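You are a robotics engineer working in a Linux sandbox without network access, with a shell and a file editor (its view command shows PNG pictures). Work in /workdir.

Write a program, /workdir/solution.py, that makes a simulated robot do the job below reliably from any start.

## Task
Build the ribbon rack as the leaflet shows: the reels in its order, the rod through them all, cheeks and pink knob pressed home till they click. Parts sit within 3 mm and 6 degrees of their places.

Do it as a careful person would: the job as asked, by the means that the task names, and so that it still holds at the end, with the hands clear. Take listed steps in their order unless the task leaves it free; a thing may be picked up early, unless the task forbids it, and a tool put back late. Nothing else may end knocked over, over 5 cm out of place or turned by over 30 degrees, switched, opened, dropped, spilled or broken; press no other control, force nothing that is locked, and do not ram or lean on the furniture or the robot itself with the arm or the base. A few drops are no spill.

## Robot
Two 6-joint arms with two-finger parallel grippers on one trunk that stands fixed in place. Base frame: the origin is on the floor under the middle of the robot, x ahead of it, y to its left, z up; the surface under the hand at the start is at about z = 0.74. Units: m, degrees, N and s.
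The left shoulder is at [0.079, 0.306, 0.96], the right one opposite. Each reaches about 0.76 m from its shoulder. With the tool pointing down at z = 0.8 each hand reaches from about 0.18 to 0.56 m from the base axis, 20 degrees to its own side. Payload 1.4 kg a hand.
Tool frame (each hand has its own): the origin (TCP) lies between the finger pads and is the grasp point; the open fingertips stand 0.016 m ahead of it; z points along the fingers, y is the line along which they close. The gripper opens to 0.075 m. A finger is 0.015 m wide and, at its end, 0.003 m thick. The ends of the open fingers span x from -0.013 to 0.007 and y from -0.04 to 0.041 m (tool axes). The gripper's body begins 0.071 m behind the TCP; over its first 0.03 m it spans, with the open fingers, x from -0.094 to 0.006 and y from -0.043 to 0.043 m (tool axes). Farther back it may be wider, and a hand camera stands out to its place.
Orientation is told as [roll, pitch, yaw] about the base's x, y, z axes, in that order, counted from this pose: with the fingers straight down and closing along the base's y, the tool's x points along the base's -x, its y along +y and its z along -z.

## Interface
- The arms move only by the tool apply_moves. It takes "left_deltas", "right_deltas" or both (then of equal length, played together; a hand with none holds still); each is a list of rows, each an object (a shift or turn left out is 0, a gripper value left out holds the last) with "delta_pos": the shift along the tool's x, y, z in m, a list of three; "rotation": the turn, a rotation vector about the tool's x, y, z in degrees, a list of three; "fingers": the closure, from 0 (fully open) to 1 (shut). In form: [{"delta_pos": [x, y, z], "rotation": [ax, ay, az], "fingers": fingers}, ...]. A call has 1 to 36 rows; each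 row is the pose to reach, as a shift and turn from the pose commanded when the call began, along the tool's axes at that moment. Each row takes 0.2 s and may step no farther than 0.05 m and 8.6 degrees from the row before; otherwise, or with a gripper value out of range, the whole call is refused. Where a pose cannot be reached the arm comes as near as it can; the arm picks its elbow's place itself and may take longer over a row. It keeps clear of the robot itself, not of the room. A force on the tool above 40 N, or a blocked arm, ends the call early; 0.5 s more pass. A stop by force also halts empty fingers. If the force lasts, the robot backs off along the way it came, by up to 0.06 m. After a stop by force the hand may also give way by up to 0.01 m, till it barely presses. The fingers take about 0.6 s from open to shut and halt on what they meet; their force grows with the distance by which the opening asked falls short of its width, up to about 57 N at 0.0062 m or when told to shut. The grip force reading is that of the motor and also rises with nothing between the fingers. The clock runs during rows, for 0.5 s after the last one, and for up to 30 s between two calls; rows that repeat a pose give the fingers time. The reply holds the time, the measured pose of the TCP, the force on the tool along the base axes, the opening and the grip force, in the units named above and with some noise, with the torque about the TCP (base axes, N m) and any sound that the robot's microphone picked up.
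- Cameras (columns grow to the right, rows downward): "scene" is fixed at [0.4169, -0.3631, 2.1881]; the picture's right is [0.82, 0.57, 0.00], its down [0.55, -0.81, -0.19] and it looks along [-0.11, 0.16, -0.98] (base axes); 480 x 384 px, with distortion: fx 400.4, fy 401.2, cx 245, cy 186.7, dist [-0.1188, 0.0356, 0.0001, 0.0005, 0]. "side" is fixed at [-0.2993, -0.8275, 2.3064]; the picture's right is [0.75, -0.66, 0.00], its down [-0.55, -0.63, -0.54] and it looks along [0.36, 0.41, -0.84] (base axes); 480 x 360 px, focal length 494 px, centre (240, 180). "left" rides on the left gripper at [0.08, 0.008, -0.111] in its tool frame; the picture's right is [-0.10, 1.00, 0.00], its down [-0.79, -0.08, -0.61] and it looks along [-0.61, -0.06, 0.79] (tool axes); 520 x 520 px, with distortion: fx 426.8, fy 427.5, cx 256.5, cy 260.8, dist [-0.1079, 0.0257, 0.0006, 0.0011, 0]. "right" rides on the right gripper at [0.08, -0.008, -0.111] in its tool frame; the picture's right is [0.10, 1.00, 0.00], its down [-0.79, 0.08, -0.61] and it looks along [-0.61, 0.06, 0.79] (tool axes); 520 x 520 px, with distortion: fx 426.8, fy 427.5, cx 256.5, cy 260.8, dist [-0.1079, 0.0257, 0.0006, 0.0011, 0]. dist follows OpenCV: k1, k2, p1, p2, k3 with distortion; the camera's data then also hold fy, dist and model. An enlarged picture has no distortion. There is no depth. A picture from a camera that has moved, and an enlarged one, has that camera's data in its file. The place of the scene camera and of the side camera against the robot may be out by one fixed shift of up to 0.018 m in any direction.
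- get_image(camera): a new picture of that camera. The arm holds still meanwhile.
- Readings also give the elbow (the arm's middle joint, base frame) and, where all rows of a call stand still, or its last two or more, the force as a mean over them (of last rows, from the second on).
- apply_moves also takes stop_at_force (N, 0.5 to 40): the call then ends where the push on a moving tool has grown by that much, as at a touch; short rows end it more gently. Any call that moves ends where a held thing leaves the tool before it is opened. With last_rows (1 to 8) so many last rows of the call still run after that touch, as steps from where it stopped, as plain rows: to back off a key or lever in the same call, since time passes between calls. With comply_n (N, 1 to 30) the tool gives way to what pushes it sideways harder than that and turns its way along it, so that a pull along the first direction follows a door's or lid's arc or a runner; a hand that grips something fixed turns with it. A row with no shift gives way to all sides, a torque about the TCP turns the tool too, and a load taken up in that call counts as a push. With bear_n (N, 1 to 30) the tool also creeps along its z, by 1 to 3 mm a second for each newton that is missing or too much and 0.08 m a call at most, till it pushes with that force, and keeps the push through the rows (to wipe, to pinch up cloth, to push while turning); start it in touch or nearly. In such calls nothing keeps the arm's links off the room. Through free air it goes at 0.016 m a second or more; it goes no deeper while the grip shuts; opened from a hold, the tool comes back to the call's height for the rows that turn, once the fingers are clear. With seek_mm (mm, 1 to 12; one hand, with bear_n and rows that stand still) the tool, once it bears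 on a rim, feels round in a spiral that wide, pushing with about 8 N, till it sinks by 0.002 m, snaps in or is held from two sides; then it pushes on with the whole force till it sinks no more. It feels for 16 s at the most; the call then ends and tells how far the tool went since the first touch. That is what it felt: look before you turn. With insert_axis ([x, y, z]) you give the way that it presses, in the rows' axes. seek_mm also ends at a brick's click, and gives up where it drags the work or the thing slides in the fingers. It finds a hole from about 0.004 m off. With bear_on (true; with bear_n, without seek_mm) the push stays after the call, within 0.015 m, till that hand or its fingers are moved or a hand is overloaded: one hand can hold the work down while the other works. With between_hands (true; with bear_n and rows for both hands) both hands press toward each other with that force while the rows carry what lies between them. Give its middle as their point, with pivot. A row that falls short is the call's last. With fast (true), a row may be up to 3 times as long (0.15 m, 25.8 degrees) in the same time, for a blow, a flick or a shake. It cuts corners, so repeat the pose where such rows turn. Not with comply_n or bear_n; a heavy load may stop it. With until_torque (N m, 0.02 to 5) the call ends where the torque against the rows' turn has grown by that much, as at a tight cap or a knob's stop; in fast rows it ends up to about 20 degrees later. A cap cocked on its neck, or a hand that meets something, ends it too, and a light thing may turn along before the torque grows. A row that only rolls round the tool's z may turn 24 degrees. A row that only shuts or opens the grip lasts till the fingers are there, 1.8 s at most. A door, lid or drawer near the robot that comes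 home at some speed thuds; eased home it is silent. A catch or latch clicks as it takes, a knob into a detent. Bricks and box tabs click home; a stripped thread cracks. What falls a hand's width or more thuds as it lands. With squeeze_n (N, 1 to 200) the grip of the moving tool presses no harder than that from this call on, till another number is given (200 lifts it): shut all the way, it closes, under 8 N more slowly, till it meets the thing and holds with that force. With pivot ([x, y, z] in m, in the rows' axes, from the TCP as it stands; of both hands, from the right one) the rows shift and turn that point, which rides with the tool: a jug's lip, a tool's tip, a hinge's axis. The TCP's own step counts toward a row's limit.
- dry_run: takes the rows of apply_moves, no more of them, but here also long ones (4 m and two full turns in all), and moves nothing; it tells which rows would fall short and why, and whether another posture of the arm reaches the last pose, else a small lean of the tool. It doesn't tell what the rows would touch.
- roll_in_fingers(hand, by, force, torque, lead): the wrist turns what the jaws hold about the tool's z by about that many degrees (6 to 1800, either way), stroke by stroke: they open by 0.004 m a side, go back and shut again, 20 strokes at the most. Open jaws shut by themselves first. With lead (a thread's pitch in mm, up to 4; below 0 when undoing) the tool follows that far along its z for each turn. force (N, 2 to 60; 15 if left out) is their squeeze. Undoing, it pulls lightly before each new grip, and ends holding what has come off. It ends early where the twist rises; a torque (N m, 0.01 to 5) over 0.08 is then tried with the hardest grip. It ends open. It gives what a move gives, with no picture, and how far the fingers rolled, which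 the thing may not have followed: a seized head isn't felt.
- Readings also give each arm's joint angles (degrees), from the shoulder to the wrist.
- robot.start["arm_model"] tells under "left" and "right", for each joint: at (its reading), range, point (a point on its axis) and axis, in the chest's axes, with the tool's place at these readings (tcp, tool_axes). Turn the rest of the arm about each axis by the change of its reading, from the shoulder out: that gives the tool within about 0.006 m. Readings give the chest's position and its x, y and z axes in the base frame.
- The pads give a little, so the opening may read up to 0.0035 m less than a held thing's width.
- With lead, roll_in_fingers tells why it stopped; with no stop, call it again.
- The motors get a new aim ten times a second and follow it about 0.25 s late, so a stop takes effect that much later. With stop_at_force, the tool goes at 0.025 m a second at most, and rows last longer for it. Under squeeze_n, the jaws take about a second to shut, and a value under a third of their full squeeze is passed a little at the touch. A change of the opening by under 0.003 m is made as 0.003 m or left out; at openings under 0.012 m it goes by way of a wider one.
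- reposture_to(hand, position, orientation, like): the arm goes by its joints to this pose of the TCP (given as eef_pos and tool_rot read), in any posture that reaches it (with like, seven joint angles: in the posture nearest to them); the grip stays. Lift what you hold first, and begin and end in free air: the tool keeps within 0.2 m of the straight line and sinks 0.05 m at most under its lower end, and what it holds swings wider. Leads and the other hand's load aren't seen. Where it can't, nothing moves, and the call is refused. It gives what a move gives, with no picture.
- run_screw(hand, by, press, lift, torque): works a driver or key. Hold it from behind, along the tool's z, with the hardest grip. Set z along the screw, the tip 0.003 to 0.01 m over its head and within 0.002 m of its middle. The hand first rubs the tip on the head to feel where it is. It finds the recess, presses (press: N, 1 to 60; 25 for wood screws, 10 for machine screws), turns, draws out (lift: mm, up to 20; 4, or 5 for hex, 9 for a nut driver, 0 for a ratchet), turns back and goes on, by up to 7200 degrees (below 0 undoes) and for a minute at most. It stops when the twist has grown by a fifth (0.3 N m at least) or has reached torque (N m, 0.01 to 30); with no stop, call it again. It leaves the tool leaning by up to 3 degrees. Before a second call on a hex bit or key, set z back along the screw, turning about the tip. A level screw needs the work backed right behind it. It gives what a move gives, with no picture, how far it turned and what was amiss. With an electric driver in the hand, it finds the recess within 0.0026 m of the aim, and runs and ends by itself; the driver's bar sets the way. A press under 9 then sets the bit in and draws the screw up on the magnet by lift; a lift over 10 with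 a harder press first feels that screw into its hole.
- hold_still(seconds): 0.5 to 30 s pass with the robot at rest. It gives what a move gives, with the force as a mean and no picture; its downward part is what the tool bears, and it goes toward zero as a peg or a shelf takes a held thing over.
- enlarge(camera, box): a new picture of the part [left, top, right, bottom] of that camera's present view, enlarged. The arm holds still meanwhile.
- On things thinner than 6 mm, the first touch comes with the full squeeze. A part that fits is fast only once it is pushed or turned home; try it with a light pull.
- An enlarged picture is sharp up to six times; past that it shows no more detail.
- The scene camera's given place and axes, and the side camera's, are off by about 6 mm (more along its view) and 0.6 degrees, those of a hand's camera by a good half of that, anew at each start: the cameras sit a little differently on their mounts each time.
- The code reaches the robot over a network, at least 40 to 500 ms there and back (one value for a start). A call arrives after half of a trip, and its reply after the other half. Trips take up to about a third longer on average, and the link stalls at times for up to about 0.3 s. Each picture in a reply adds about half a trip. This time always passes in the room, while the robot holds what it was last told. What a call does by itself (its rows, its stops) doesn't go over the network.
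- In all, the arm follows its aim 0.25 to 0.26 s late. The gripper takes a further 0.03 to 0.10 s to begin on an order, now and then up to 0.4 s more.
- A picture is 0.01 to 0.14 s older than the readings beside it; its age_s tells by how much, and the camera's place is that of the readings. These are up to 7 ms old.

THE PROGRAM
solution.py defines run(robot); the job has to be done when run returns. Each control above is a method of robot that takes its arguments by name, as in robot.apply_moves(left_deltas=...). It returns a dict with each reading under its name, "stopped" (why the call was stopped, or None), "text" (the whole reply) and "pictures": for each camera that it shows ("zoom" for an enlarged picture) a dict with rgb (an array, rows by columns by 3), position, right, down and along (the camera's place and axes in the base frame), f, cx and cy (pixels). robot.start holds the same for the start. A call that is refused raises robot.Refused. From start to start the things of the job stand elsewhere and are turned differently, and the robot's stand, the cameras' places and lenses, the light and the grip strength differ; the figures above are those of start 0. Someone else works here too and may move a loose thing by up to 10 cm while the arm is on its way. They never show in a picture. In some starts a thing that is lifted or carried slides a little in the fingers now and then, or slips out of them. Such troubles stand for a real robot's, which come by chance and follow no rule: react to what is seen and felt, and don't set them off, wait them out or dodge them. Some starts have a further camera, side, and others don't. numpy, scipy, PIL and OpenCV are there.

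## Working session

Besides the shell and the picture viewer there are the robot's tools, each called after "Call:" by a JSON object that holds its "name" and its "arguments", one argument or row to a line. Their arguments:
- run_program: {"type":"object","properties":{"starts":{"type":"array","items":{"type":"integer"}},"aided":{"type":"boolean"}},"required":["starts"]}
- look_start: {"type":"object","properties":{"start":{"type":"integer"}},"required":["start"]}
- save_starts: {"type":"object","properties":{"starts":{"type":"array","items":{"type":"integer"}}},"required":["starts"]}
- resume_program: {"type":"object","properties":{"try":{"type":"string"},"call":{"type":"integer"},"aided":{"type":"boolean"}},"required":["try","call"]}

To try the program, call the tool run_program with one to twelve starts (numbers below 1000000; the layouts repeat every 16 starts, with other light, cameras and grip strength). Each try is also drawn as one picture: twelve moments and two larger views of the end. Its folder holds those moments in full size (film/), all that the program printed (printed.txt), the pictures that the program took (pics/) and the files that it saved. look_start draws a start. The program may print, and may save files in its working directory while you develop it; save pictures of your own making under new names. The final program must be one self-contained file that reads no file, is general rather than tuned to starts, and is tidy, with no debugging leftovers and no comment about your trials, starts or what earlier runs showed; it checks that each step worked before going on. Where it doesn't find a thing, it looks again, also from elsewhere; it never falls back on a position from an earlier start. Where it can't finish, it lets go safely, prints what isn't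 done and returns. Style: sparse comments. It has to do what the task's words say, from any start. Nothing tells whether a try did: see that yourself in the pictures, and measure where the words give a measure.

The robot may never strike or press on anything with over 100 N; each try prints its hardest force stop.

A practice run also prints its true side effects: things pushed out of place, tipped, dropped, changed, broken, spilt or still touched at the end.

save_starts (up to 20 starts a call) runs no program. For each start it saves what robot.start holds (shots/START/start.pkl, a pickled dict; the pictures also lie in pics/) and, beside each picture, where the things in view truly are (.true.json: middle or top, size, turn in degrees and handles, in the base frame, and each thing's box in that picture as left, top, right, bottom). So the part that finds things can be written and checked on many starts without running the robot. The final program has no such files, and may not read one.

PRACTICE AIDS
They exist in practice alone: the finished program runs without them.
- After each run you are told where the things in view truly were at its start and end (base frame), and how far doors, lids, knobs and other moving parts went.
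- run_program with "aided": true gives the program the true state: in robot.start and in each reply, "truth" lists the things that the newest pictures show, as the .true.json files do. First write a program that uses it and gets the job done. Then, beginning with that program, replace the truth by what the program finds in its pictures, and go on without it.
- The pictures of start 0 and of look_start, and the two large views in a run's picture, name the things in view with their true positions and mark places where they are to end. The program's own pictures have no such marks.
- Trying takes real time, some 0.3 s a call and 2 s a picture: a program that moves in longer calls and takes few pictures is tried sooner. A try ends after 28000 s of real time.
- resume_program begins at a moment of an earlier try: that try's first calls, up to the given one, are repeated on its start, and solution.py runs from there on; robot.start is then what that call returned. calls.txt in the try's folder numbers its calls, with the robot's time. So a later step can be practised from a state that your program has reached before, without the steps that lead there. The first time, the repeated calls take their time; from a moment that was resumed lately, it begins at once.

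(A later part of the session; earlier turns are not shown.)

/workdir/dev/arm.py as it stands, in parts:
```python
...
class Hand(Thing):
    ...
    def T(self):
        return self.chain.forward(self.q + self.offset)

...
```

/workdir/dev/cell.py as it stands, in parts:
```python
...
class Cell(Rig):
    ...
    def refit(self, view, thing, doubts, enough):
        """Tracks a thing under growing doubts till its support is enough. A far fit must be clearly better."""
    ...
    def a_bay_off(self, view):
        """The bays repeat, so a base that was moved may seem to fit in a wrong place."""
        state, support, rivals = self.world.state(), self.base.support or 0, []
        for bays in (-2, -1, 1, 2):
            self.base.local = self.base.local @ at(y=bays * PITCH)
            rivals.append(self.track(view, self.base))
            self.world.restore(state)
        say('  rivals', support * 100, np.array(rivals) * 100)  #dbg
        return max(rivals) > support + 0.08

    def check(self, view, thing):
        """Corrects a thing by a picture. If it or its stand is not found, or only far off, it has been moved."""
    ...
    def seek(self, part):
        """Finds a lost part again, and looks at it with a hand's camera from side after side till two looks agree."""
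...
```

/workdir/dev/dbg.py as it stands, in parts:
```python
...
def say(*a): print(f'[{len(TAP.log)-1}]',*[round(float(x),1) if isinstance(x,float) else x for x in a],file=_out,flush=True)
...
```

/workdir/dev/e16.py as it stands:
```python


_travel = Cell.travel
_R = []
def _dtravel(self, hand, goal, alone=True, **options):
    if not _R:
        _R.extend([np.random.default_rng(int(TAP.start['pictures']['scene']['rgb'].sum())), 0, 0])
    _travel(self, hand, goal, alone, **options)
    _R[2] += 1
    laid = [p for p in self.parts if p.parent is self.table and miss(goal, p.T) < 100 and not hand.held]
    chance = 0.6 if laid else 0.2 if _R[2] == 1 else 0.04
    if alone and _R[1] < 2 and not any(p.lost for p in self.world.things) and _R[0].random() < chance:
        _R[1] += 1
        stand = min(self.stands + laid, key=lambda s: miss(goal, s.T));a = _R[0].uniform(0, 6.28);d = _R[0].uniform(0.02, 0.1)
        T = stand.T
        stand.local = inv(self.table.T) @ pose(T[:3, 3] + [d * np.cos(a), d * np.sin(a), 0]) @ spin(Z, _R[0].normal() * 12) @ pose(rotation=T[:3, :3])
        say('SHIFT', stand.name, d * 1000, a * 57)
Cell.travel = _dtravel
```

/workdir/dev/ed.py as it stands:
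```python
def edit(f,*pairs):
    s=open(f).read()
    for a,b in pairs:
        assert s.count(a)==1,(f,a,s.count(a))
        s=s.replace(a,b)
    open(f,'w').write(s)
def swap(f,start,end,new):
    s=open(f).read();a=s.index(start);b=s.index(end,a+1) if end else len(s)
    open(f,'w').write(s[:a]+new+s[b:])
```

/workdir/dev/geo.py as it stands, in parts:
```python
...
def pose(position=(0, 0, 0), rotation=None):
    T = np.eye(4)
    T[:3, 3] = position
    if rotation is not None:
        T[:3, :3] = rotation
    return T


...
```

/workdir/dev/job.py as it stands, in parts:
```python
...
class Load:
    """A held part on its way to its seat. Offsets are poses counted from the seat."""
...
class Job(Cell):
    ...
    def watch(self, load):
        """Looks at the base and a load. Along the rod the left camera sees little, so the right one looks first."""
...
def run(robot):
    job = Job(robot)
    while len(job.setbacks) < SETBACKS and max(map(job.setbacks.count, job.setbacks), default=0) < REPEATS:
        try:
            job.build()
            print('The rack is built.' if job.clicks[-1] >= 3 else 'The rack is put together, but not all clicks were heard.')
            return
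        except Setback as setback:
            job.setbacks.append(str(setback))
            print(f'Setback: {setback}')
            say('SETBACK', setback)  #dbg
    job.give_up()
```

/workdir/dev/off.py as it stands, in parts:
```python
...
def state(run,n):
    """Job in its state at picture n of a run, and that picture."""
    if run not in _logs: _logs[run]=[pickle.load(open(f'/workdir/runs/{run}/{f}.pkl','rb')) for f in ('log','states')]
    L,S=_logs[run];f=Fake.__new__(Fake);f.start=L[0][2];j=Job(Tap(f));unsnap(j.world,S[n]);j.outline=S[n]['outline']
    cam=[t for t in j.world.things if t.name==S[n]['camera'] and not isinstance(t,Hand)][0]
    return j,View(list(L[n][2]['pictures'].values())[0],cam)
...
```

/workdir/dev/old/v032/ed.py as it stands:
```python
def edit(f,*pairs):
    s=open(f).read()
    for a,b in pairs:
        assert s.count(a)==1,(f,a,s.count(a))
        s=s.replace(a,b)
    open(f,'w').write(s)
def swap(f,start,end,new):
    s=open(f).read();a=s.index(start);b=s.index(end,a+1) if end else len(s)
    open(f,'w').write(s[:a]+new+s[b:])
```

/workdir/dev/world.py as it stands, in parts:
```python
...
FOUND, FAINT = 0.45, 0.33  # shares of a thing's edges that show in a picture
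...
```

Call:
{"name": "run_program", "arguments": {
  "starts": [64,66,67,68,69,70,71,72,73,74]
}}

```text
start 64: the program ran to its end; ended at 595 s after 235 calls; force stops 0; side effects: rb rod is still touched; picture: runs/035_start64/film.png
truly, at the start (base frame, m): ribbon rack base middle [0.454, -0.146, 0.759], turned -90.0 degrees; red ribbon reel middle [0.467, -0.541, 0.775], turned -3.0 degrees; yellow ribbon reel middle [0.349, -0.5, 0.775], turned -3.0 degrees; green ribbon reel middle [0.474, -0.391, 0.775], turned -2.0 degrees; blue ribbon reel middle [0.353, -0.42, 0.775], turned -2.0 degrees; purple ribbon reel middle [0.471, -0.466, 0.775], turned -3.0 degrees; rack rod middle [0.328, 0.223, 0.774], turned -12.0 degrees; rack cheek middle [0.485, 0.237, 0.782], turned -102.0 degrees; rack cheek middle [0.464, 0.139, 0.782], turned -102.0 degrees; end knob middle [0.392, 0.144, 0.764], turned -12.0 degrees; ribbon rack reel parts board middle [0.411, -0.463, 0.754], turned -93.0 degrees; ribbon rack frame parts board middle [0.416, 0.201, 0.756], turned -102.0 degrees
truly, at the end (base frame, m): ribbon rack base middle [0.401, -0.104, 0.759], turned -80.0 degrees; red ribbon reel middle [0.39, -0.038, 0.787], turned -170.0 degrees; yellow ribbon reel middle [0.396, -0.071, 0.787], turned -170.0 degrees; green ribbon reel middle [0.401, -0.105, 0.787], turned -170.0 degrees; blue ribbon reel middle [0.407, -0.137, 0.787], turned 10.0 degrees; purple ribbon reel middle [0.413, -0.171, 0.787], turned 10.0 degrees; rack rod middle [0.367, 0.111, 0.791], turned 10.0 degrees; rack cheek middle [0.386, -0.016, 0.78], turned -81.0 degrees; rack cheek middle [0.416, -0.192, 0.78], turned -80.0 degrees; end knob middle [0.513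, 0.01, 0.752], turned 167.0 degrees; ribbon rack frame parts board middle [0.416, 0.202, 0.756], turned -102.0 degrees; ribbon rack reel parts board middle [0.411, -0.463, 0.754], turned -93.0 degrees; leaflet middle [0.696, -0.125, 0.873], turned -88.0 degrees
Setback: the base is not where it was

start 66: the program ran to its end; ended at 496 s after 218 calls; force stops 0; side effects: rb rod is still touched; picture: runs/035_start66/film.png
truly, at the start (base frame, m): ribbon rack base middle [0.564, 0.04, 0.759], turned -94.0 degrees; red ribbon reel middle [0.569, -0.336, 0.775], turned 1.0 degrees; yellow ribbon reel middle [0.449, -0.303, 0.775], turned 1.0 degrees; green ribbon reel middle [0.568, -0.186, 0.775], turned 1.0 degrees; blue ribbon reel middle [0.448, -0.223, 0.775], turned 1.0 degrees; purple ribbon reel middle [0.568, -0.261, 0.775], turned 1.0 degrees; rack rod middle [0.422, 0.354, 0.774], turned 6.0 degrees; rack cheek middle [0.568, 0.416, 0.782], turned -84.0 degrees; rack cheek middle [0.578, 0.317, 0.782], turned -84.0 degrees; end knob middle [0.508, 0.299, 0.764], turned 6.0 degrees; ribbon rack reel parts board middle [0.508, -0.262, 0.754], turned -89.0 degrees; ribbon rack frame parts board middle [0.513, 0.36, 0.756], turned -84.0 degrees
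truly, at the end (base frame, m): ribbon rack base middle [0.417, 0.025, 0.759], turned -89.0 degrees; red ribbon reel middle [0.416, 0.093, 0.787], turned -179.0 degrees; yellow ribbon reel middle [0.417, 0.059, 0.787], turned 1.0 degrees; green ribbon reel middle [0.417, 0.025, 0.787], turned 1.0 degrees; blue ribbon reel middle [0.418, -0.009, 0.787], turned 1.0 degrees; purple ribbon reel middle [0.418, -0.044, 0.787], turned -179.0 degrees; rack rod middle [0.414, 0.238, 0.792], turned 2.0 degrees; rack cheek middle [0.416, 0.114, 0.78], turned -90.0 degrees; rack cheek middle [0.419, -0.064, 0.78], turned -89.0 degrees; end knob middle [0.508, 0.299, 0.764], turned 6.0 degrees; ribbon rack frame parts board middle [0.513, 0.36, 0.756], turned -84.0 degrees; ribbon rack reel parts board middle [0.51, -0.262, 0.754], turned -89.0 degrees
Setback: the reel board is not where it was

start 67: the program ran to its end; ended at 461 s after 193 calls; force stops 0; side effects: rb rod is still touched; picture: runs/035_start67/film.png
truly, at the start (base frame, m): ribbon rack base middle [0.509, 0.02, 0.759], turned -112.0 degrees; red ribbon reel middle [0.533, -0.371, 0.775], turned -3.0 degrees; yellow ribbon reel middle [0.415, -0.328, 0.775], turned -3.0 degrees; green ribbon reel middle [0.542, -0.221, 0.775], turned -3.0 degrees; blue ribbon reel middle [0.42, -0.248, 0.775], turned -3.0 degrees; purple ribbon reel middle [0.537, -0.296, 0.775], turned -3.0 degrees; rack rod middle [0.388, 0.337, 0.774], turned 7.0 degrees; rack cheek middle [0.532, 0.402, 0.782], turned -83.0 degrees; rack cheek middle [0.544, 0.302, 0.782], turned -83.0 degrees; end knob middle [0.474, 0.284, 0.764], turned 7.0 degrees; ribbon rack reel parts board middle [0.477,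 -0.292, 0.754], turned -93.0 degrees; ribbon rack frame parts board middle [0.479, 0.345, 0.756], turned -83.0 degrees
truly, at the end (base frame, m): ribbon rack base middle [0.39, -0.002, 0.759], turned -89.0 degrees; red ribbon reel middle [0.39, 0.066, 0.787], turned 1.0 degrees; yellow ribbon reel middle [0.39, 0.032, 0.787], turned 1.0 degrees; green ribbon reel middle [0.39, -0.002, 0.787], turned 1.0 degrees; blue ribbon reel middle [0.391, -0.035, 0.787], turned 1.0 degrees; purple ribbon reel middle [0.391, -0.07, 0.787], turned 1.0 degrees; rack rod middle [0.388, 0.212, 0.792], turned 1.0 degrees; rack cheek middle [0.389, 0.087, 0.78], turned -90.0 degrees; rack cheek middle [0.391, -0.091, 0.78], turned -89.0 degrees; end knob middle [0.474, 0.283, 0.764], turned 7.0 degrees; ribbon rack frame parts board middle [0.478, 0.344, 0.756], turned -83.0 degrees

start 68: the program ran to its end; ended at 471 s after 196 calls; force stops 0; side effects: rb rod is still touched; picture: runs/035_start68/film.png
truly, at the start (base frame, m): ribbon rack base middle [0.385, 0.003, 0.759], turned -94.0 degrees; red ribbon reel middle [0.413, -0.391, 0.775], turned 2.0 degrees; yellow ribbon reel middle [0.292, -0.359, 0.775], turned 2.0 degrees; green ribbon reel middle [0.408, -0.241, 0.775], turned 2.0 degrees; blue ribbon reel middle [0.289, -0.279, 0.775], turned 2.0 degrees; purple ribbon reel middle [0.411, -0.316, 0.775], turned 2.0 degrees; rack rod middle [0.297, 0.33, 0.774], turned 17.0 degrees; rack cheek middle [0.428, 0.42, 0.782], turned -73.0 degrees; rack cheek middle [0.457, 0.324, 0.782], turned -73.0 degrees; end knob middle [0.391, 0.293, 0.764], turned 17.0 degrees; ribbon rack reel parts board middle [0.351, -0.318, 0.754], turned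 -88.0 degrees; ribbon rack frame parts board middle [0.385, 0.354, 0.756], turned -73.0 degrees; leaflet middle [0.72, 0.015, 0.873], turned -93.0 degrees
truly, at the end (base frame, m): ribbon rack base middle [0.382, 0.004, 0.759], turned -93.0 degrees; red ribbon reel middle [0.386, 0.071, 0.787], turned -3.0 degrees; yellow ribbon reel middle [0.384, 0.037, 0.787], turned 177.0 degrees; green ribbon reel middle [0.382, 0.003, 0.787], turned -3.0 degrees; blue ribbon reel middle [0.38, -0.03, 0.787], turned -3.0 degrees; purple ribbon reel middle [0.378, -0.065, 0.787], turned -3.0 degrees; rack rod middle [0.395, 0.218, 0.792], turned -3.0 degrees; rack cheek middle [0.388, 0.092, 0.78], turned -94.0 degrees; rack cheek middle [0.377, -0.085, 0.78], turned -93.0 degrees; end knob middle [0.297, 0.044, 0.752], turned 178.0 degrees; ribbon rack frame parts board middle [0.385, 0.354, 0.756], turned -73.0 degrees; ribbon rack reel parts board middle [0.352, -0.318, 0.754], turned -88.0 degrees; leaflet middle [0.72, 0.015, 0.873], turned -93.0 degrees

start 69: the program ran to its end; ended at 546 s after 226 calls; force stops 0; side effects: rb rod is still touched; picture: runs/035_start69/film.png
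truly, at the start (base frame, m): ribbon rack base middle [0.47, -0.057, 0.759], turned -91.0 degrees; red ribbon reel middle [0.451, -0.435, 0.775], turned -8.0 degrees; yellow ribbon reel middle [0.337, -0.383, 0.775], turned -8.0 degrees; green ribbon reel middle [0.472, -0.286, 0.775], turned -7.0 degrees; blue ribbon reel middle [0.348, -0.304, 0.775], turned -8.0 degrees; purple ribbon reel middle [0.462, -0.36, 0.775], turned -8.0 degrees; rack rod middle [0.342, 0.27, 0.774], turned 11.0 degrees; rack cheek middle [0.482, 0.344, 0.782], turned -79.0 degrees; rack cheek middle [0.501, 0.246, 0.782], turned -79.0 degrees; end knob middle [0.432, 0.223, 0.764], turned 11.0 degrees; ribbon rack reel parts board middle [0.402, -0.352, 0.754], turned -98.0 degrees; ribbon rack frame parts board middle [0.432, 0.284, 0.756], turned -79.0 degrees; leaflet middle [0.748, -0.047, 0.873], turned -85.0 degrees
truly, at the end (base frame, m): ribbon rack base middle [0.358, -0.013, 0.759], turned -87.0 degrees; red ribbon reel middle [0.354, 0.055, 0.787], turned -177.0 degrees; yellow ribbon reel middle [0.356, 0.021, 0.787], turned -177.0 degrees; green ribbon reel middle [0.358, -0.013, 0.787], turned 3.0 degrees; blue ribbon reel middle [0.36, -0.046, 0.787], turned -177.0 degrees; purple ribbon reel middle [0.362, -0.08, 0.787], turned -177.0 degrees; rack rod middle [0.347, 0.204, 0.792], turned 5.0 degrees; rack cheek middle [0.353, 0.076, 0.78], turned -87.0 degrees; rack cheek middle [0.363, -0.101, 0.78], turned -86.0 degrees; end knob middle [0.432, 0.223, 0.764], turned 11.0 degrees; ribbon rack frame parts board middle [0.432, 0.284, 0.756], turned -79.0 degrees
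Setback: the base is not where it was
Setback: the base is not where it was
Setback: the reel board is not where it was

start 70: the program ran to its end; ended at 619 s after 227 calls; force stops 0; side effects: rb rod is still touched; picture: runs/035_start70/film.png
truly, at the start (base frame, m): ribbon rack base middle [0.473, 0.003, 0.759], turned -79.0 degrees; red ribbon reel middle [0.468, -0.371, 0.775], turned -4.0 degrees; yellow ribbon reel middle [0.351, -0.328, 0.775], turned -4.0 degrees; green ribbon reel middle [0.479, -0.222, 0.775], turned -3.0 degrees; blue ribbon reel middle [0.357, -0.248, 0.775], turned -4.0 degrees; purple ribbon reel middle [0.473, -0.296, 0.775], turned -4.0 degrees; rack rod middle [0.317, 0.354, 0.774], turned -4.0 degrees; rack cheek middle [0.47, 0.391, 0.782], turned -94.0 degrees; rack cheek middle [0.464, 0.291, 0.782], turned -94.0 degrees; end knob middle [0.391, 0.286, 0.764], turned -4.0 degrees; ribbon rack reel parts board middle [0.414, -0.292, 0.754], turned -94.0 degrees; ribbon rack frame parts board middle [0.407, 0.345, 0.756], turned -94.0 degrees
truly, at the end (base frame, m): ribbon rack base middle [0.379, 0.024, 0.759], turned -84.0 degrees; red ribbon reel middle [0.373, 0.092, 0.787], turned 6.0 degrees; yellow ribbon reel middle [0.376, 0.058, 0.787], turned 6.0 degrees; green ribbon reel middle [0.38, 0.024, 0.787], turned 6.0 degrees; blue ribbon reel middle [0.383, -0.009, 0.787], turned 6.0 degrees; purple ribbon reel middle [0.386, -0.044, 0.787], turned 8.0 degrees; rack rod middle [0.359, 0.235, 0.791], turned 6.0 degrees; rack cheek middle [0.371, 0.113, 0.78], turned -85.0 degrees; rack cheek middle [0.388, -0.064, 0.78], turned -84.0 degrees; end knob middle [0.5, 0.073, 0.752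], turned -20.0 degrees; ribbon rack frame parts board middle [0.407, 0.345, 0.756], turned -94.0 degrees; ribbon rack reel parts board middle [0.416, -0.292, 0.754], turned -94.0 degrees

start 71: the program ran to its end; ended at 523 s after 227 calls; force stops 0; side effects: rb rod is still touched; picture: runs/035_start71/film.png
truly, at the start (base frame, m): ribbon rack base middle [0.518, -0.138, 0.759], turned -84.0 degrees; red ribbon reel middle [0.512, -0.533, 0.775], turned 1.0 degrees; yellow ribbon reel middle [0.392, -0.499, 0.775], turned 1.0 degrees; green ribbon reel middle [0.511, -0.383, 0.775], turned 1.0 degrees; blue ribbon reel middle [0.391, -0.419, 0.775], turned 1.0 degrees; purple ribbon reel middle [0.511, -0.458, 0.775], turned 1.0 degrees; rack rod middle [0.364, 0.163, 0.774], turned 5.0 degrees; rack cheek middle [0.51, 0.223, 0.782], turned -85.0 degrees; rack cheek middle [0.519, 0.123, 0.782], turned -85.0 degrees; end knob middle [0.449, 0.107, 0.764], turned 5.0 degrees; ribbon rack frame parts board middle [0.455, 0.168, 0.756], turned -85.0 degrees; ribbon rack reel parts board middle [0.451, -0.458, 0.754], turned -89.0 degrees
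truly, at the end (base frame, m): ribbon rack base middle [0.425, -0.116, 0.759], turned -109.0 degrees; red ribbon reel middle [0.448, -0.052, 0.787], turned -19.0 degrees; yellow ribbon reel middle [0.436, -0.085, 0.787], turned -19.0 degrees; green ribbon reel middle [0.425, -0.117, 0.787], turned -19.0 degrees; blue ribbon reel middle [0.414, -0.148, 0.787], turned -19.0 degrees; purple ribbon reel middle [0.402, -0.181, 0.787], turned -20.0 degrees; rack rod middle [0.493, 0.085, 0.79], turned -21.0 degrees; rack cheek middle [0.455, -0.032, 0.78], turned -110.0 degrees; rack cheek middle [0.395, -0.2, 0.78], turned -109.0 degrees; end knob middle [0.425, 0.158, 0.76], turned -9.0 degrees; ribbon rack frame parts board middle [0.455, 0.168, 0.756], turned -85.0 degrees; leaflet middle [0.762, -0.165, 0.873], turned -78.0 degrees

start 72: the program ran to its end; ended at 487 s after 201 calls; force stops 0; side effects: rb rod is still touched; rb rod does not stay where it was left; picture: runs/035_start72/film.png
truly, at the start (base frame, m): ribbon rack base middle [0.484, -0.051, 0.759], turned -92.0 degrees; red ribbon reel middle [0.517, -0.417, 0.775], turned -7.0 degrees; yellow ribbon reel middle [0.403, -0.367, 0.775], turned -7.0 degrees; green ribbon reel middle [0.536, -0.269, 0.775], turned -6.0 degrees; blue ribbon reel middle [0.413, -0.288, 0.775], turned -7.0 degrees; purple ribbon reel middle [0.527, -0.343, 0.775], turned -7.0 degrees; rack rod middle [0.401, 0.249, 0.774], turned 6.0 degrees; rack cheek middle [0.546, 0.31, 0.782], turned -84.0 degrees; rack cheek middle [0.556, 0.211, 0.782], turned -84.0 degrees; end knob middle [0.486, 0.194, 0.764], turned 6.0 degrees; ribbon rack frame parts board middle [0.491, 0.254, 0.756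], turned -84.0 degrees; ribbon rack reel parts board middle [0.467, -0.335, 0.754], turned -97.0 degrees
truly, at the end (base frame, m): ribbon rack base middle [0.401, -0.056, 0.759], turned -94.0 degrees; red ribbon reel middle [0.406, 0.013, 0.787], turned 176.0 degrees; yellow ribbon reel middle [0.403, -0.022, 0.787], turned 176.0 degrees; green ribbon reel middle [0.401, -0.056, 0.787], turned 176.0 degrees; blue ribbon reel middle [0.398, -0.089, 0.787], turned -4.0 degrees; purple ribbon reel middle [0.396, -0.124, 0.787], turned 5.0 degrees; rack rod middle [0.417, 0.159, 0.79], turned -4.0 degrees; rack cheek middle [0.408, 0.033, 0.78], turned -95.0 degrees; rack cheek middle [0.394, -0.144, 0.78], turned -94.0 degrees; end knob middle [0.486, 0.194, 0.764], turned 6.0 degrees; ribbon rack frame parts board middle [0.491, 0.254, 0.756], turned -84.0 degrees; ribbon rack reel parts board middle [0.467, -0.335, 0.754], turned -97.0 degrees

start 73: the program ran to its end; ended at 649 s after 257 calls; force stops 0; side effects: rb rod is still touched; picture: runs/035_start73/film.png
truly, at the start (base frame, m): ribbon rack base middle [0.421, -0.127, 0.759], turned -102.0 degrees; red ribbon reel middle [0.477, -0.507, 0.775], turned 5.0 degrees; yellow ribbon reel middle [0.355, -0.481, 0.775], turned 5.0 degrees; green ribbon reel middle [0.466, -0.357, 0.775], turned 5.0 degrees; blue ribbon reel middle [0.349, -0.402, 0.775], turned 5.0 degrees; purple ribbon reel middle [0.471, -0.432, 0.775], turned 5.0 degrees; rack rod middle [0.35, 0.182, 0.774], turned -2.0 degrees; rack cheek middle [0.502, 0.222, 0.782], turned -92.0 degrees; rack cheek middle [0.499, 0.123, 0.782], turned -92.0 degrees; end knob middle [0.426, 0.115, 0.764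], turned -2.0 degrees; ribbon rack reel parts board middle [0.412, -0.437, 0.754], turned -86.0 degrees; ribbon rack frame parts board middle [0.441, 0.175, 0.756], turned -92.0 degrees
truly, at the end (base frame, m): ribbon rack base middle [0.421, -0.127, 0.759], turned -79.0 degrees; red ribbon reel middle [0.409, -0.061, 0.787], turned 11.0 degrees; yellow ribbon reel middle [0.415, -0.094, 0.787], turned 11.0 degrees; green ribbon reel middle [0.421, -0.128, 0.787], turned -169.0 degrees; blue ribbon reel middle [0.427, -0.16, 0.787], turned -169.0 degrees; purple ribbon reel middle [0.434, -0.195, 0.787], turned 10.0 degrees; rack rod middle [0.382, 0.085, 0.791], turned 15.0 degrees; rack cheek middle [0.405, -0.04, 0.78], turned -80.0 degrees; rack cheek middle [0.437, -0.215, 0.78], turned -79.0 degrees; end knob middle [0.298, -0.064, 0.752], turned -11.0 degrees; ribbon rack frame parts board middle [0.441, 0.176, 0.756], turned -92.0 degrees; ribbon rack reel parts board middle [0.412, -0.437, 0.754], turned -85.0 degrees
Setback: the base is not where it was
Setback: the reel board is not where it was

start 74: the program ran to its end; ended at 572 s after 219 calls; force stops 0; side effects: rb rod is still touched; picture: runs/035_start74/film.png
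truly, at the start (base frame, m): ribbon rack base middle [0.514, -0.039, 0.759], turned -104.0 degrees; red ribbon reel middle [0.528, -0.416, 0.775], turned 1.0 degrees; yellow ribbon reel middle [0.407, -0.384, 0.775], turned 1.0 degrees; green ribbon reel middle [0.525, -0.266, 0.775], turned 2.0 degrees; blue ribbon reel middle [0.406, -0.304, 0.775], turned 2.0 degrees; purple ribbon reel middle [0.526, -0.341, 0.775], turned 1.0 degrees; rack rod middle [0.394, 0.301, 0.774], turned -4.0 degrees; rack cheek middle [0.547, 0.337, 0.782], turned -94.0 degrees; rack cheek middle [0.541, 0.238, 0.782], turned -94.0 degrees; end knob middle [0.469, 0.232, 0.764], turned -4.0 degrees; ribbon rack reel parts board middle [0.467, -0.342, 0.754], turned -89.0 degrees; ribbon rack frame parts board middle [0.484, 0.291, 0.756], turned -94.0 degrees
truly, at the end (base frame, m): ribbon rack base middle [0.394, -0.016, 0.759], turned -90.0 degrees; red ribbon reel middle [0.394, 0.052, 0.787], turned 0.0 degrees; yellow ribbon reel middle [0.394, 0.018, 0.787], turned -180.0 degrees; green ribbon reel middle [0.394, -0.016, 0.787], turned 0.0 degrees; blue ribbon reel middle [0.395, -0.049, 0.787], turned 0.0 degrees; purple ribbon reel middle [0.395, -0.083, 0.787], turned -173.0 degrees; rack rod middle [0.395, 0.2, 0.791], turned 1.0 degrees; rack cheek middle [0.394, 0.073, 0.78], turned -90.0 degrees; rack cheek middle [0.395, -0.105, 0.78], turned -89.0 degrees; end knob middle [0.469, 0.233, 0.764], turned -3.0 degrees; ribbon rack frame parts board middle [0.484, 0.292, 0.756], turned -94.0 degrees; ribbon rack reel parts board middle [0.467, -0.342, 0.754], turned -89.0 degrees
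Setback: the base is not where it was
```

```bash
cd /workdir/runs; for s in 64 66 67 68 69 70 71 72 73 74; do echo "$s: $(tail -2 035_start$s/out.txt | head -1 | cut -c1-120)"; done; tail -16 035_start67/out.txt | cut -c1-170; for s in 64 66 69 73 74; do echo "== $s"; grep -E "SHIFT|SETBACK|FORGET" 035_start$s/out.txt | cut -c1-100; done
```

```text
64: TypeError: can't multiply sequence by non-int of type 'numpy.bool'
66: TypeError: can't multiply sequence by non-int of type 'numpy.bool'
67: TypeError: can't multiply sequence by non-int of type 'numpy.bool'
68: TypeError: can't multiply sequence by non-int of type 'numpy.bool'
69: TypeError: can't multiply sequence by non-int of type 'numpy.bool'
70: TypeError: can't multiply sequence by non-int of type 'numpy.bool'
71: TypeError: can't multiply sequence by non-int of type 'numpy.bool'
72: TypeError: can't multiply sequence by non-int of type 'numpy.bool'
73: TypeError: can't multiply sequence by non-int of type 'numpy.bool'
74: TypeError: can't multiply sequence by non-int of type 'numpy.bool'
[192]       ~right: rod=0.90 moved [-1.   1.1 -0.1  0.   0.2  0.1] 0.1s
[193] Traceback (most recent call last):
  File "solution.py", line 1957, in fit_rod
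    self.thread(load, face, dip)
    ~~~~~~~~~~~^^^^^^^^^^^^^^^^^
  File "solution.py", line 1929, in thread
    self.aim_at(rod, at(0, 212, 0.7), (0, -216.5, 0))
    ~~~~~~~~~~~^^^^^^^^^^^^^^^^^^^^^^^^^^^^^^^^^^^^^^
  File "solution.py", line 1908, in aim_at
    self.watch(load)
    ~~~~~~~~~~^^^^^^
  File "solution.py", line 1897, in watch
    self.refit(view, self.base, [np.zeros(6)] + [4 * self.base.slack] * (support <= FOUND), 0.65)
                                                ~~~~~~~~~~~~~~~~~~~~~~^~~~~~~~~~~~~~~~~~~~
TypeError: can't multiply sequence by non-int of type 'numpy.bool'

== 64
[10] SHIFT base 55.9 269.9
[11] SETBACK the base is not where it was
[12] FORGET
[171] SHIFT base 31.6 296.9
== 66
[153] SHIFT reel board 30.0 320.2
[154] SETBACK the reel board is not where it was
[155] FORGET
== 69
[10] SHIFT base 99.2 271.1
[11] SETBACK the base is not where it was
[12] FORGET
[22] SETBACK the base is not where it was
[23] FORGET
[161] SHIFT reel board 81.2 189.1
[162] SETBACK the reel board is not where it was
[163] FORGET
== 73
[29] SHIFT base 80.0 223.4
[46] SETBACK the base is not where it was
[49] FORGET
[141] SHIFT reel board 54.0 54.1
[142] SETBACK the reel board is not where it was
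[143] FORGET
== 74
[10] SHIFT base 62.0 60.1
[33] SETBACK the base is not where it was
[36] FORGET
```

```bash
cd /workdir/dev; python3 - <<'E'
from ed import *
edit('job.py',("""            self.refit(view, self.base, [np.zeros(6)] + [4 * self.base.slack] * (support <= FOUND), 0.65)
""","""            self.refit(view, self.base, [np.zeros(6)] if support > FOUND else [np.zeros(6), 4 * self.base.slack], 0.65)
"""))
E
cd ../runs; f() { awk -F'[][]' -v a=$2 -v b=$3 '$2>=a && $2<=b' 035_start$1/out.txt | grep -v -E "lag |corner|guess|candidate|scene|side" | cut -c1-140; }; echo 69; f 69 20 34; echo 73; f 73 29 46 | head -30; echo 74; f 74 10 33; echo 64; f 64 171 174 | head -12
```

```text
69
[20]       ~right: right=0.70 moved [-0. -0. -0.  0. -0. -0.] 0.1s
[20] station 199 12.6 18.9 -> 1.8 14.7 14.1 [475.7 -56.6] -1 [375.7  -6.6] 0
[20] handle right 4.0 yaw -1 lean 15 slope 0
[22]       ~right: base=0.70 moved [-46.8  32.2   2.2   2.8   6.1  -3.1] 0.4s
[22] SETBACK the base is not where it was
[23] FORGET
[30]       ~left: left=0.80 moved [-0. -0. -0. -0. -0. -0.] 0.1s
[31]       ~right: right=0.69 moved [-0. -0. -0.  0. -0. -0.] 0.1s
[31] station 199 12.0 15.7 -> 1.8 14.2 14.1 [429.3 -34.5] -2 [354.3  -9.5] 6
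[31] handle right 4.0 yaw -2 lean 15 slope 0
[33]       ~right: base=0.83 moved [-4.4  7.2  1.5  2.5  0.5 -2.6] 0.5s
[33]       ~right: base=0.53 moved [ 0. -0. -0.  0. -0. -0.] 0.1s
[33]       ~right: base=0.65 moved [ 0.1 -0.  -0.1  0.  -0.   0. ] 0.1s
[33]       ~right: base=0.68 moved [ 0.1 -0.  -0.1  0.  -0.   0. ] 0.1s
[33]       ~right: base=0.65 moved [ 0. -0. -0.  0. -0.  0.] 0.1s
[33]   rivals 83.4 [53.1 65.3 67.8 64.8]
73
[29] SHIFT base 80.0 223.4
[30]       ~left: base=0.16 moved [ 0. -0. -0.  0. -0. -0.] 0.1s
[30]       ~left: right cheek=0.93 moved [ 0.4 -0.  -0.1 -0.2 -0.3  0.1] 0.1s
[36]       ~left: right cheek=0.81 moved [-0.2 -1.4  0.6  1.1 -0.1  1.1] 0.1s
[36] laid right cheek [ 3.5 -1.7  0.1  0.2  0.   1.4]
[36] route right cheek 0.9 0.9 right yaw 3 lean -5 slope 0 9.8 True
[39]       ~right: right cheek=0.99 moved [-3.4  4.3 -0.2 -0.2  0.1 -0.5] 0.1s
[41]       ~right: right cheek=1.00 moved [ 0.2 -0.3  0.5 -0.1 -0.1 -0. ] 0.1s
[42]   reach [-1.3  0.8 -0.4 -0.1 -0.2  0. ]
[43] grasped right cheek 9.7 [-1.9  0.5 -1.9 -0.1 -0.3  0.2]
[46]       ~right: base=0.08 moved [ 0.  -0.1 -0.  -0.  -0.   0. ] 0.2s
[46]       ~right: base=0.74 moved [60.   9.8 -0.5  0.2  0.3 -4.8] 0.3s
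[46] SETBACK the base is not where it was
74
[10] SHIFT base 62.0 60.1
[11]       ~right: base=0.55 moved [-19.9 -26.9   2.1  -1.8  -0.8   5.2] 0.5s
[11]       ~right: base=0.64 moved [-27.2  10.3   3.7   2.8   0.9   8.3] 0.5s
[11]       ~right: base=0.50 moved [-0.1  0.2 -0.4  0.3  0.2  0.1] 0.2s
[11]       ~right: base=0.55 moved [-0.1  0.2 -0.2  0.3  0.2  0.2] 0.1s
[11]       ~right: base=0.54 moved [-0.1  0.1  0.1  0.2  0.   0.1] 0.1s
[11]       ~right: base=0.56 moved [-0.5  0.1  0.5  0.3  0.1  0.3] 0.1s
[11]   rivals 54.7 [49.6 55.2 54.3 55.7]
[13]       ~right: base=0.57 moved [-4.7  0.9 -2.6  1.1  1.   0.6] 0.4s
[13]       ~right: base=0.61 moved [-4.5 -2.4 -2.8  1.5  0.9  0.9] 0.6s
[14]   reach [-2.1 -2.1  1.8 -0.3  0.4  0.3]
[15] grasped base 3.3 [-0.6 -4.1  1.7  0.1  0.6 -0.7]
[20]       ~right: base=0.77 moved [ 5.1 -1.2  0.8  2.6  0.4 -0.1] 0.4s
[20] drawn [15.8 -9.9 -0.1 -0.  -0.   0.1]
[20] route right cheek 0.5 0.5 left yaw -4 lean 15 slope 0 9.8 True
[23]       ~left: frame board=0.86 right cheek=0.88 moved [-6.6 39.3 -1.5 -0.6  3.   0.8] 0.4s
[25]       ~left: frame board=0.87 right cheek=0.96 left cheek=0.73 knob=1.00 moved [ 3.1  0.   0.7  0.4  0.1 -0.1] 0.2s
[26]   reach [ 2.2 -4.   1.3  0.3  0.3  0.4]
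[28]       ~left: frame board=0.89 right cheek=0.95 left cheek=0.78 moved [ 0.  -0.9 -1.1  0.   0.1 -0. ] 0.4s
[29]   reach [ 0.6  1.2  0.8 -0.1  0.2 -0. ]
[30] grasped right cheek 9.6 [-0.6  1.5 -0.6 -0.1 -0.1  0. ]
[33]       ~left: base=0.26 moved [ 0.  0. -0.  0. -0. -0.] 0.2s
[33]       ~left: base=0.84 moved [-15.8 -55.    2.4  -0.7  -0.3   6.9] 0.3s
[33] SETBACK the base is not where it was
64
[171] SHIFT base 31.6 296.9
[172]       ~right: base=0.13 red reel=0.10 yellow reel=0.17 green reel=0.39 moved [ 0.  0. -0. -0.  0.  0.] 0.5s
[172]       ~right: base=0.98 yellow reel=1.00 green reel=0.61 moved [-11.2  31.2   0.3   0.3   0.2  -7.4] 0.7s
[172]       ~right: base=0.86 right cheek=0.10 left cheek=0.07 red reel=0.32 yellow reel=0.03 moved [ 3.9  0.3 -0.   0.  -0.1 -0. ] 0.5s
[172]       ~right: base=0.00 right cheek=0.00 red reel=0.41 yellow reel=0.29 green reel=0.02 moved [ 0.1  0.1 -0.  -0.   0.   0. ] 0.4s
[172]       ~right: base=0.13 green reel=0.06 moved [ 0.  0. -0.  0. -0.  0.] 0.2s
[172]       ~right: base=0.61 right cheek=0.13 moved [3.9 0.4 0.  0.  0.  0. ] 0.2s
[172]   rivals 97.6 [85.8  0.  13.1 61.2]
[172]       ~right: blue reel=0.73 moved [ 0.   0.5 -1.3  0.6  0.1  0. ] 0.2s
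[172]       ~right: blue reel=0.76 moved [ 0.   0.5 -1.5  0.7 -0.1  0. ] 0.3s
[172]       ~right: blue reel=0.80 moved [ 0.   0.3 -1.6  0.8 -0.3 -0. ] 0.4s
[172]       ~right: blue reel=0.78 moved [ 0.   0.4 -1.5  0.7  0.   0. ] 0.4s
```

```bash
cd /workdir/dev; python3 - <<'E'
from ed import *
edit('cell.py',("        return max(rivals) > support + 0.08\n","        return max(rivals) > support + (0.08 if support > 0.65 or self.setbacks else -0.05)\n"))
edit('job.py',("""        except Setback as setback:
            job.setbacks.append(str(setback))
""","""        except Exception as setback:
            if not isinstance(setback, Setback): say(traceback.format_exc(-3));print('BUG')  #dbg
            job.setbacks.append(str(setback))
"""))
E
./mk.sh e16.py; python3 - <<'E'
import os;os.environ['NOOV']='1'
import off
from off import *
off._out=open('/dev/null','w')
# exercise watch() with stored pictures
run='034_start63';j,v=state(run,295);j.picture=lambda cam,region=None:v
j.watch(Load(j.base,j.right,pose()));print('watch ok',j.base.support,file=sys.stdout)
j,v=state(run,291);j.picture=lambda cam,region=None:v
j.watch(Load(j.base,j.left,pose()));print('watch ok',j.base.support,file=sys.stdout)
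j,v=state('035_start74',11)
try: j.check(v,j.base);print('ok',j.base.support,file=sys.stdout)
except Setback as e: print(e,file=sys.stdout)
# exercise seek() with stored pictures
j,v=state('034_start64',51);views=[v,v,v,v];j.from_above=lambda *a:views.pop()
j.traces=lambda p:[(np.array([0.27,0.05,0.74]),[])];j.seek(j.cheeks[0]);print(len(views),j.cheeks[0].T.round(3),file=sys.stdout)
E
grep -n '\] \* ' cell.py job.py room.py find.py arm.py | cut -c1-150
```

```text
watch ok 0.4331450094161959
watch ok 0.813126709206928
the base is not where it was
2 [[ 1.   0.1  0.   0.3]
 [-0.1  1.  -0.   0. ]
 [-0.   0.   1.   0.8]
 [ 0.   0.   0.   1. ]]
cell.py:18:    return pose(unit(Z - tool[:3, 1] * tool[2, 1]) * mm * MM) @ tool
cell.py:46:        tilts = [0.03 * np.sign(self.seat[1, 3]) * base[:3, 1], -0.04 * base[:3, 0]] * (self.kind is CHEEK)
cell.py:219:            say('candidate', stand.name, round(score * 100), place[:2, 3] * 1000, round(yaw_of(place) / DEG))  #dbg
cell.py:243:                say('seek', part.name, tile[:2] * 1000, round(100 * score), place[:3, 3] * 1000, place[:3, 1] * 10);show_clues(clues, plac
cell.py:253:        rests = [(-0.08, None, 180)] * 2 + [(0, rest, 180) for rest in part.kind.rests]
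cell.py:254:        for favour, rest, step in rests + [(0.1, pose(rotation=part.T[:3, :3]), 45)] * part.lost:
cell.py:264:            say('     guess', round(support * 100), round(score * 100), part.T[:3, 3] * 1000, part.T[:3, 1] * 10, part.T[:3, 2] * 10)  #db
cell.py:270:        say('  close', len(fits), k, part.T[:3, 3] * 1000, part.T[:3, 1] * 10, part.T[:3, 2] * 10);show_clues([close], part.T if fits else
cell.py:285:                say('  found', part.parent.name, part.T[:3, 3] * 1000, part.T[:3, 1] * 10, part.T[:3, 2] * 10)  #dbg
cell.py:304:            say('  ends', eye[1] * 10, middle / rim * 10)  #dbg
cell.py:328:        cost = rate(hand, place @ part.kind.holds, ways, relief, [opened(widths)] + [widths + 3] * taking, push)
cell.py:486:        say('lay', part.name, round(cost, 1), spot[:3, 3] * 1000, spot[:3, 1] * 10, tool_words(spot @ inv(part.local)))  #dbg
job.py:61:        say('station', len(stations), now[0], later[0], '->', now[best], later[best], later.min(), self.base.T[:2, 3] * 1000, round(yaw_of(s
job.py:144:                rocks = [hand.nearest(hand.T @ spin(axis, 2)) - hand.nearest(hand.T) for axis in (X, Y, -X, -Y)] * (force > 17)
job.py:266:            error = error[:3] + np.cross(error[3:] * DEG, point)
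job.py:278:        say('  fed', stages[-1][0][1, 3] * 1000, rod.error(), 'base', mmdeg(gap_of(before, self.base.T))[[0, 1, 5]], 'hand', self.rod.local
job.py:283:        for lift, swing in [(0, 0), (0, -1), (0, 1), (1, 0), (-1, 0)] * 2:
room.py:86:        self.flips = [(pose(), 0)] + [(spin(Z, 180), 2.5)] * flips
find.py:45:    top = cv2.copyMakeBorder(np.where(known[..., None], top, np.median(top[known], 0)), *[half] * 4, cv2.BORDER_REPLICATE)
find.py:56:    far = np.minimum(np.linalg.norm(ground(0) - thing.T[:3, 3] * [1, 1, 0], axis=-1), 0.6)
find.py:58:    return flat(AREA[0, 0] + i * CELL, AREA[1, 0] + j * CELL, yaws[k] * DEG), scores[k][i, j]
find.py:70:        found.append((eye + rays[hit] * depth[hit, None], normals[hit], material[hit]))
arm.py:178:        plans = {hand: [hand.aim] + list(aims) + [aims[-1]] * (count - len(aims) + rest) for hand, aims in plans.items()}
```

```bash
cd /workdir/dev && ls && cat mk.sh && wc -l geo.py shapes.py see.py kin.py world.py find.py arm.py room.py cell.py job.py dbg.py
```

```text
all.sh
arm.py
bench.py
cell.py
dbg.py
dims.py
e1.py
e10.py
e11.py
e12.py
e13.py
e14.py
e15.py
e16.py
e2.py
e3.py
e4.py
e5.py
e6.py
e7.py
e8.py
e9.py
ed.py
ev.py
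ev.sh
evc.py
find.py
fing.json
fing.py
flex.py
fr.py
fr2.py
fr3.py
geo.py
job.py
kin.py
lib0.py
mk.sh
mod0.py
mv.sh
o.sh
o1.txt
o2.txt
obs_frame.pkl
obs_frame2.pkl
obs_reels.pkl
off.py
old
par.json
par.py
reach.py
rec.py
replay.py
res.py
room.py
see.py
shapes.py
sum.py
t.py
t1.py
t10.py
t11.py
t12.py
t13.py
t14.py
t15.py
t16.py
t2.py
t20.py
t21.py
t22.py
t23.py
t24.py
t3.py
t30.py
t31.py
t32.py
t33.py
t34.py
t35.py
t36.py
t37.py
t38.py
t4.py
t5.py
t6.py
t7.py
t8.py
t9.py
tools.py
world.py
#!/bin/bash
# mk.sh [extra files]: debug build; mk.sh final: clean build
cd /workdir/dev; F="geo.py shapes.py see.py kin.py world.py find.py arm.py room.py cell.py job.py"
if [ "$1" = final ]; then cat $F | grep -v '#dbg$' > ../solution.py; else cat $F dbg.py "$@" > ../solution.py; fi
python3 -m py_compile ../solution.py
   140 geo.py
    87 shapes.py
   155 see.py
    61 kin.py
   173 world.py
   151 find.py
   238 arm.py
   125 room.py
   514 cell.py
   404 job.py
    64 dbg.py
  2112 total
```

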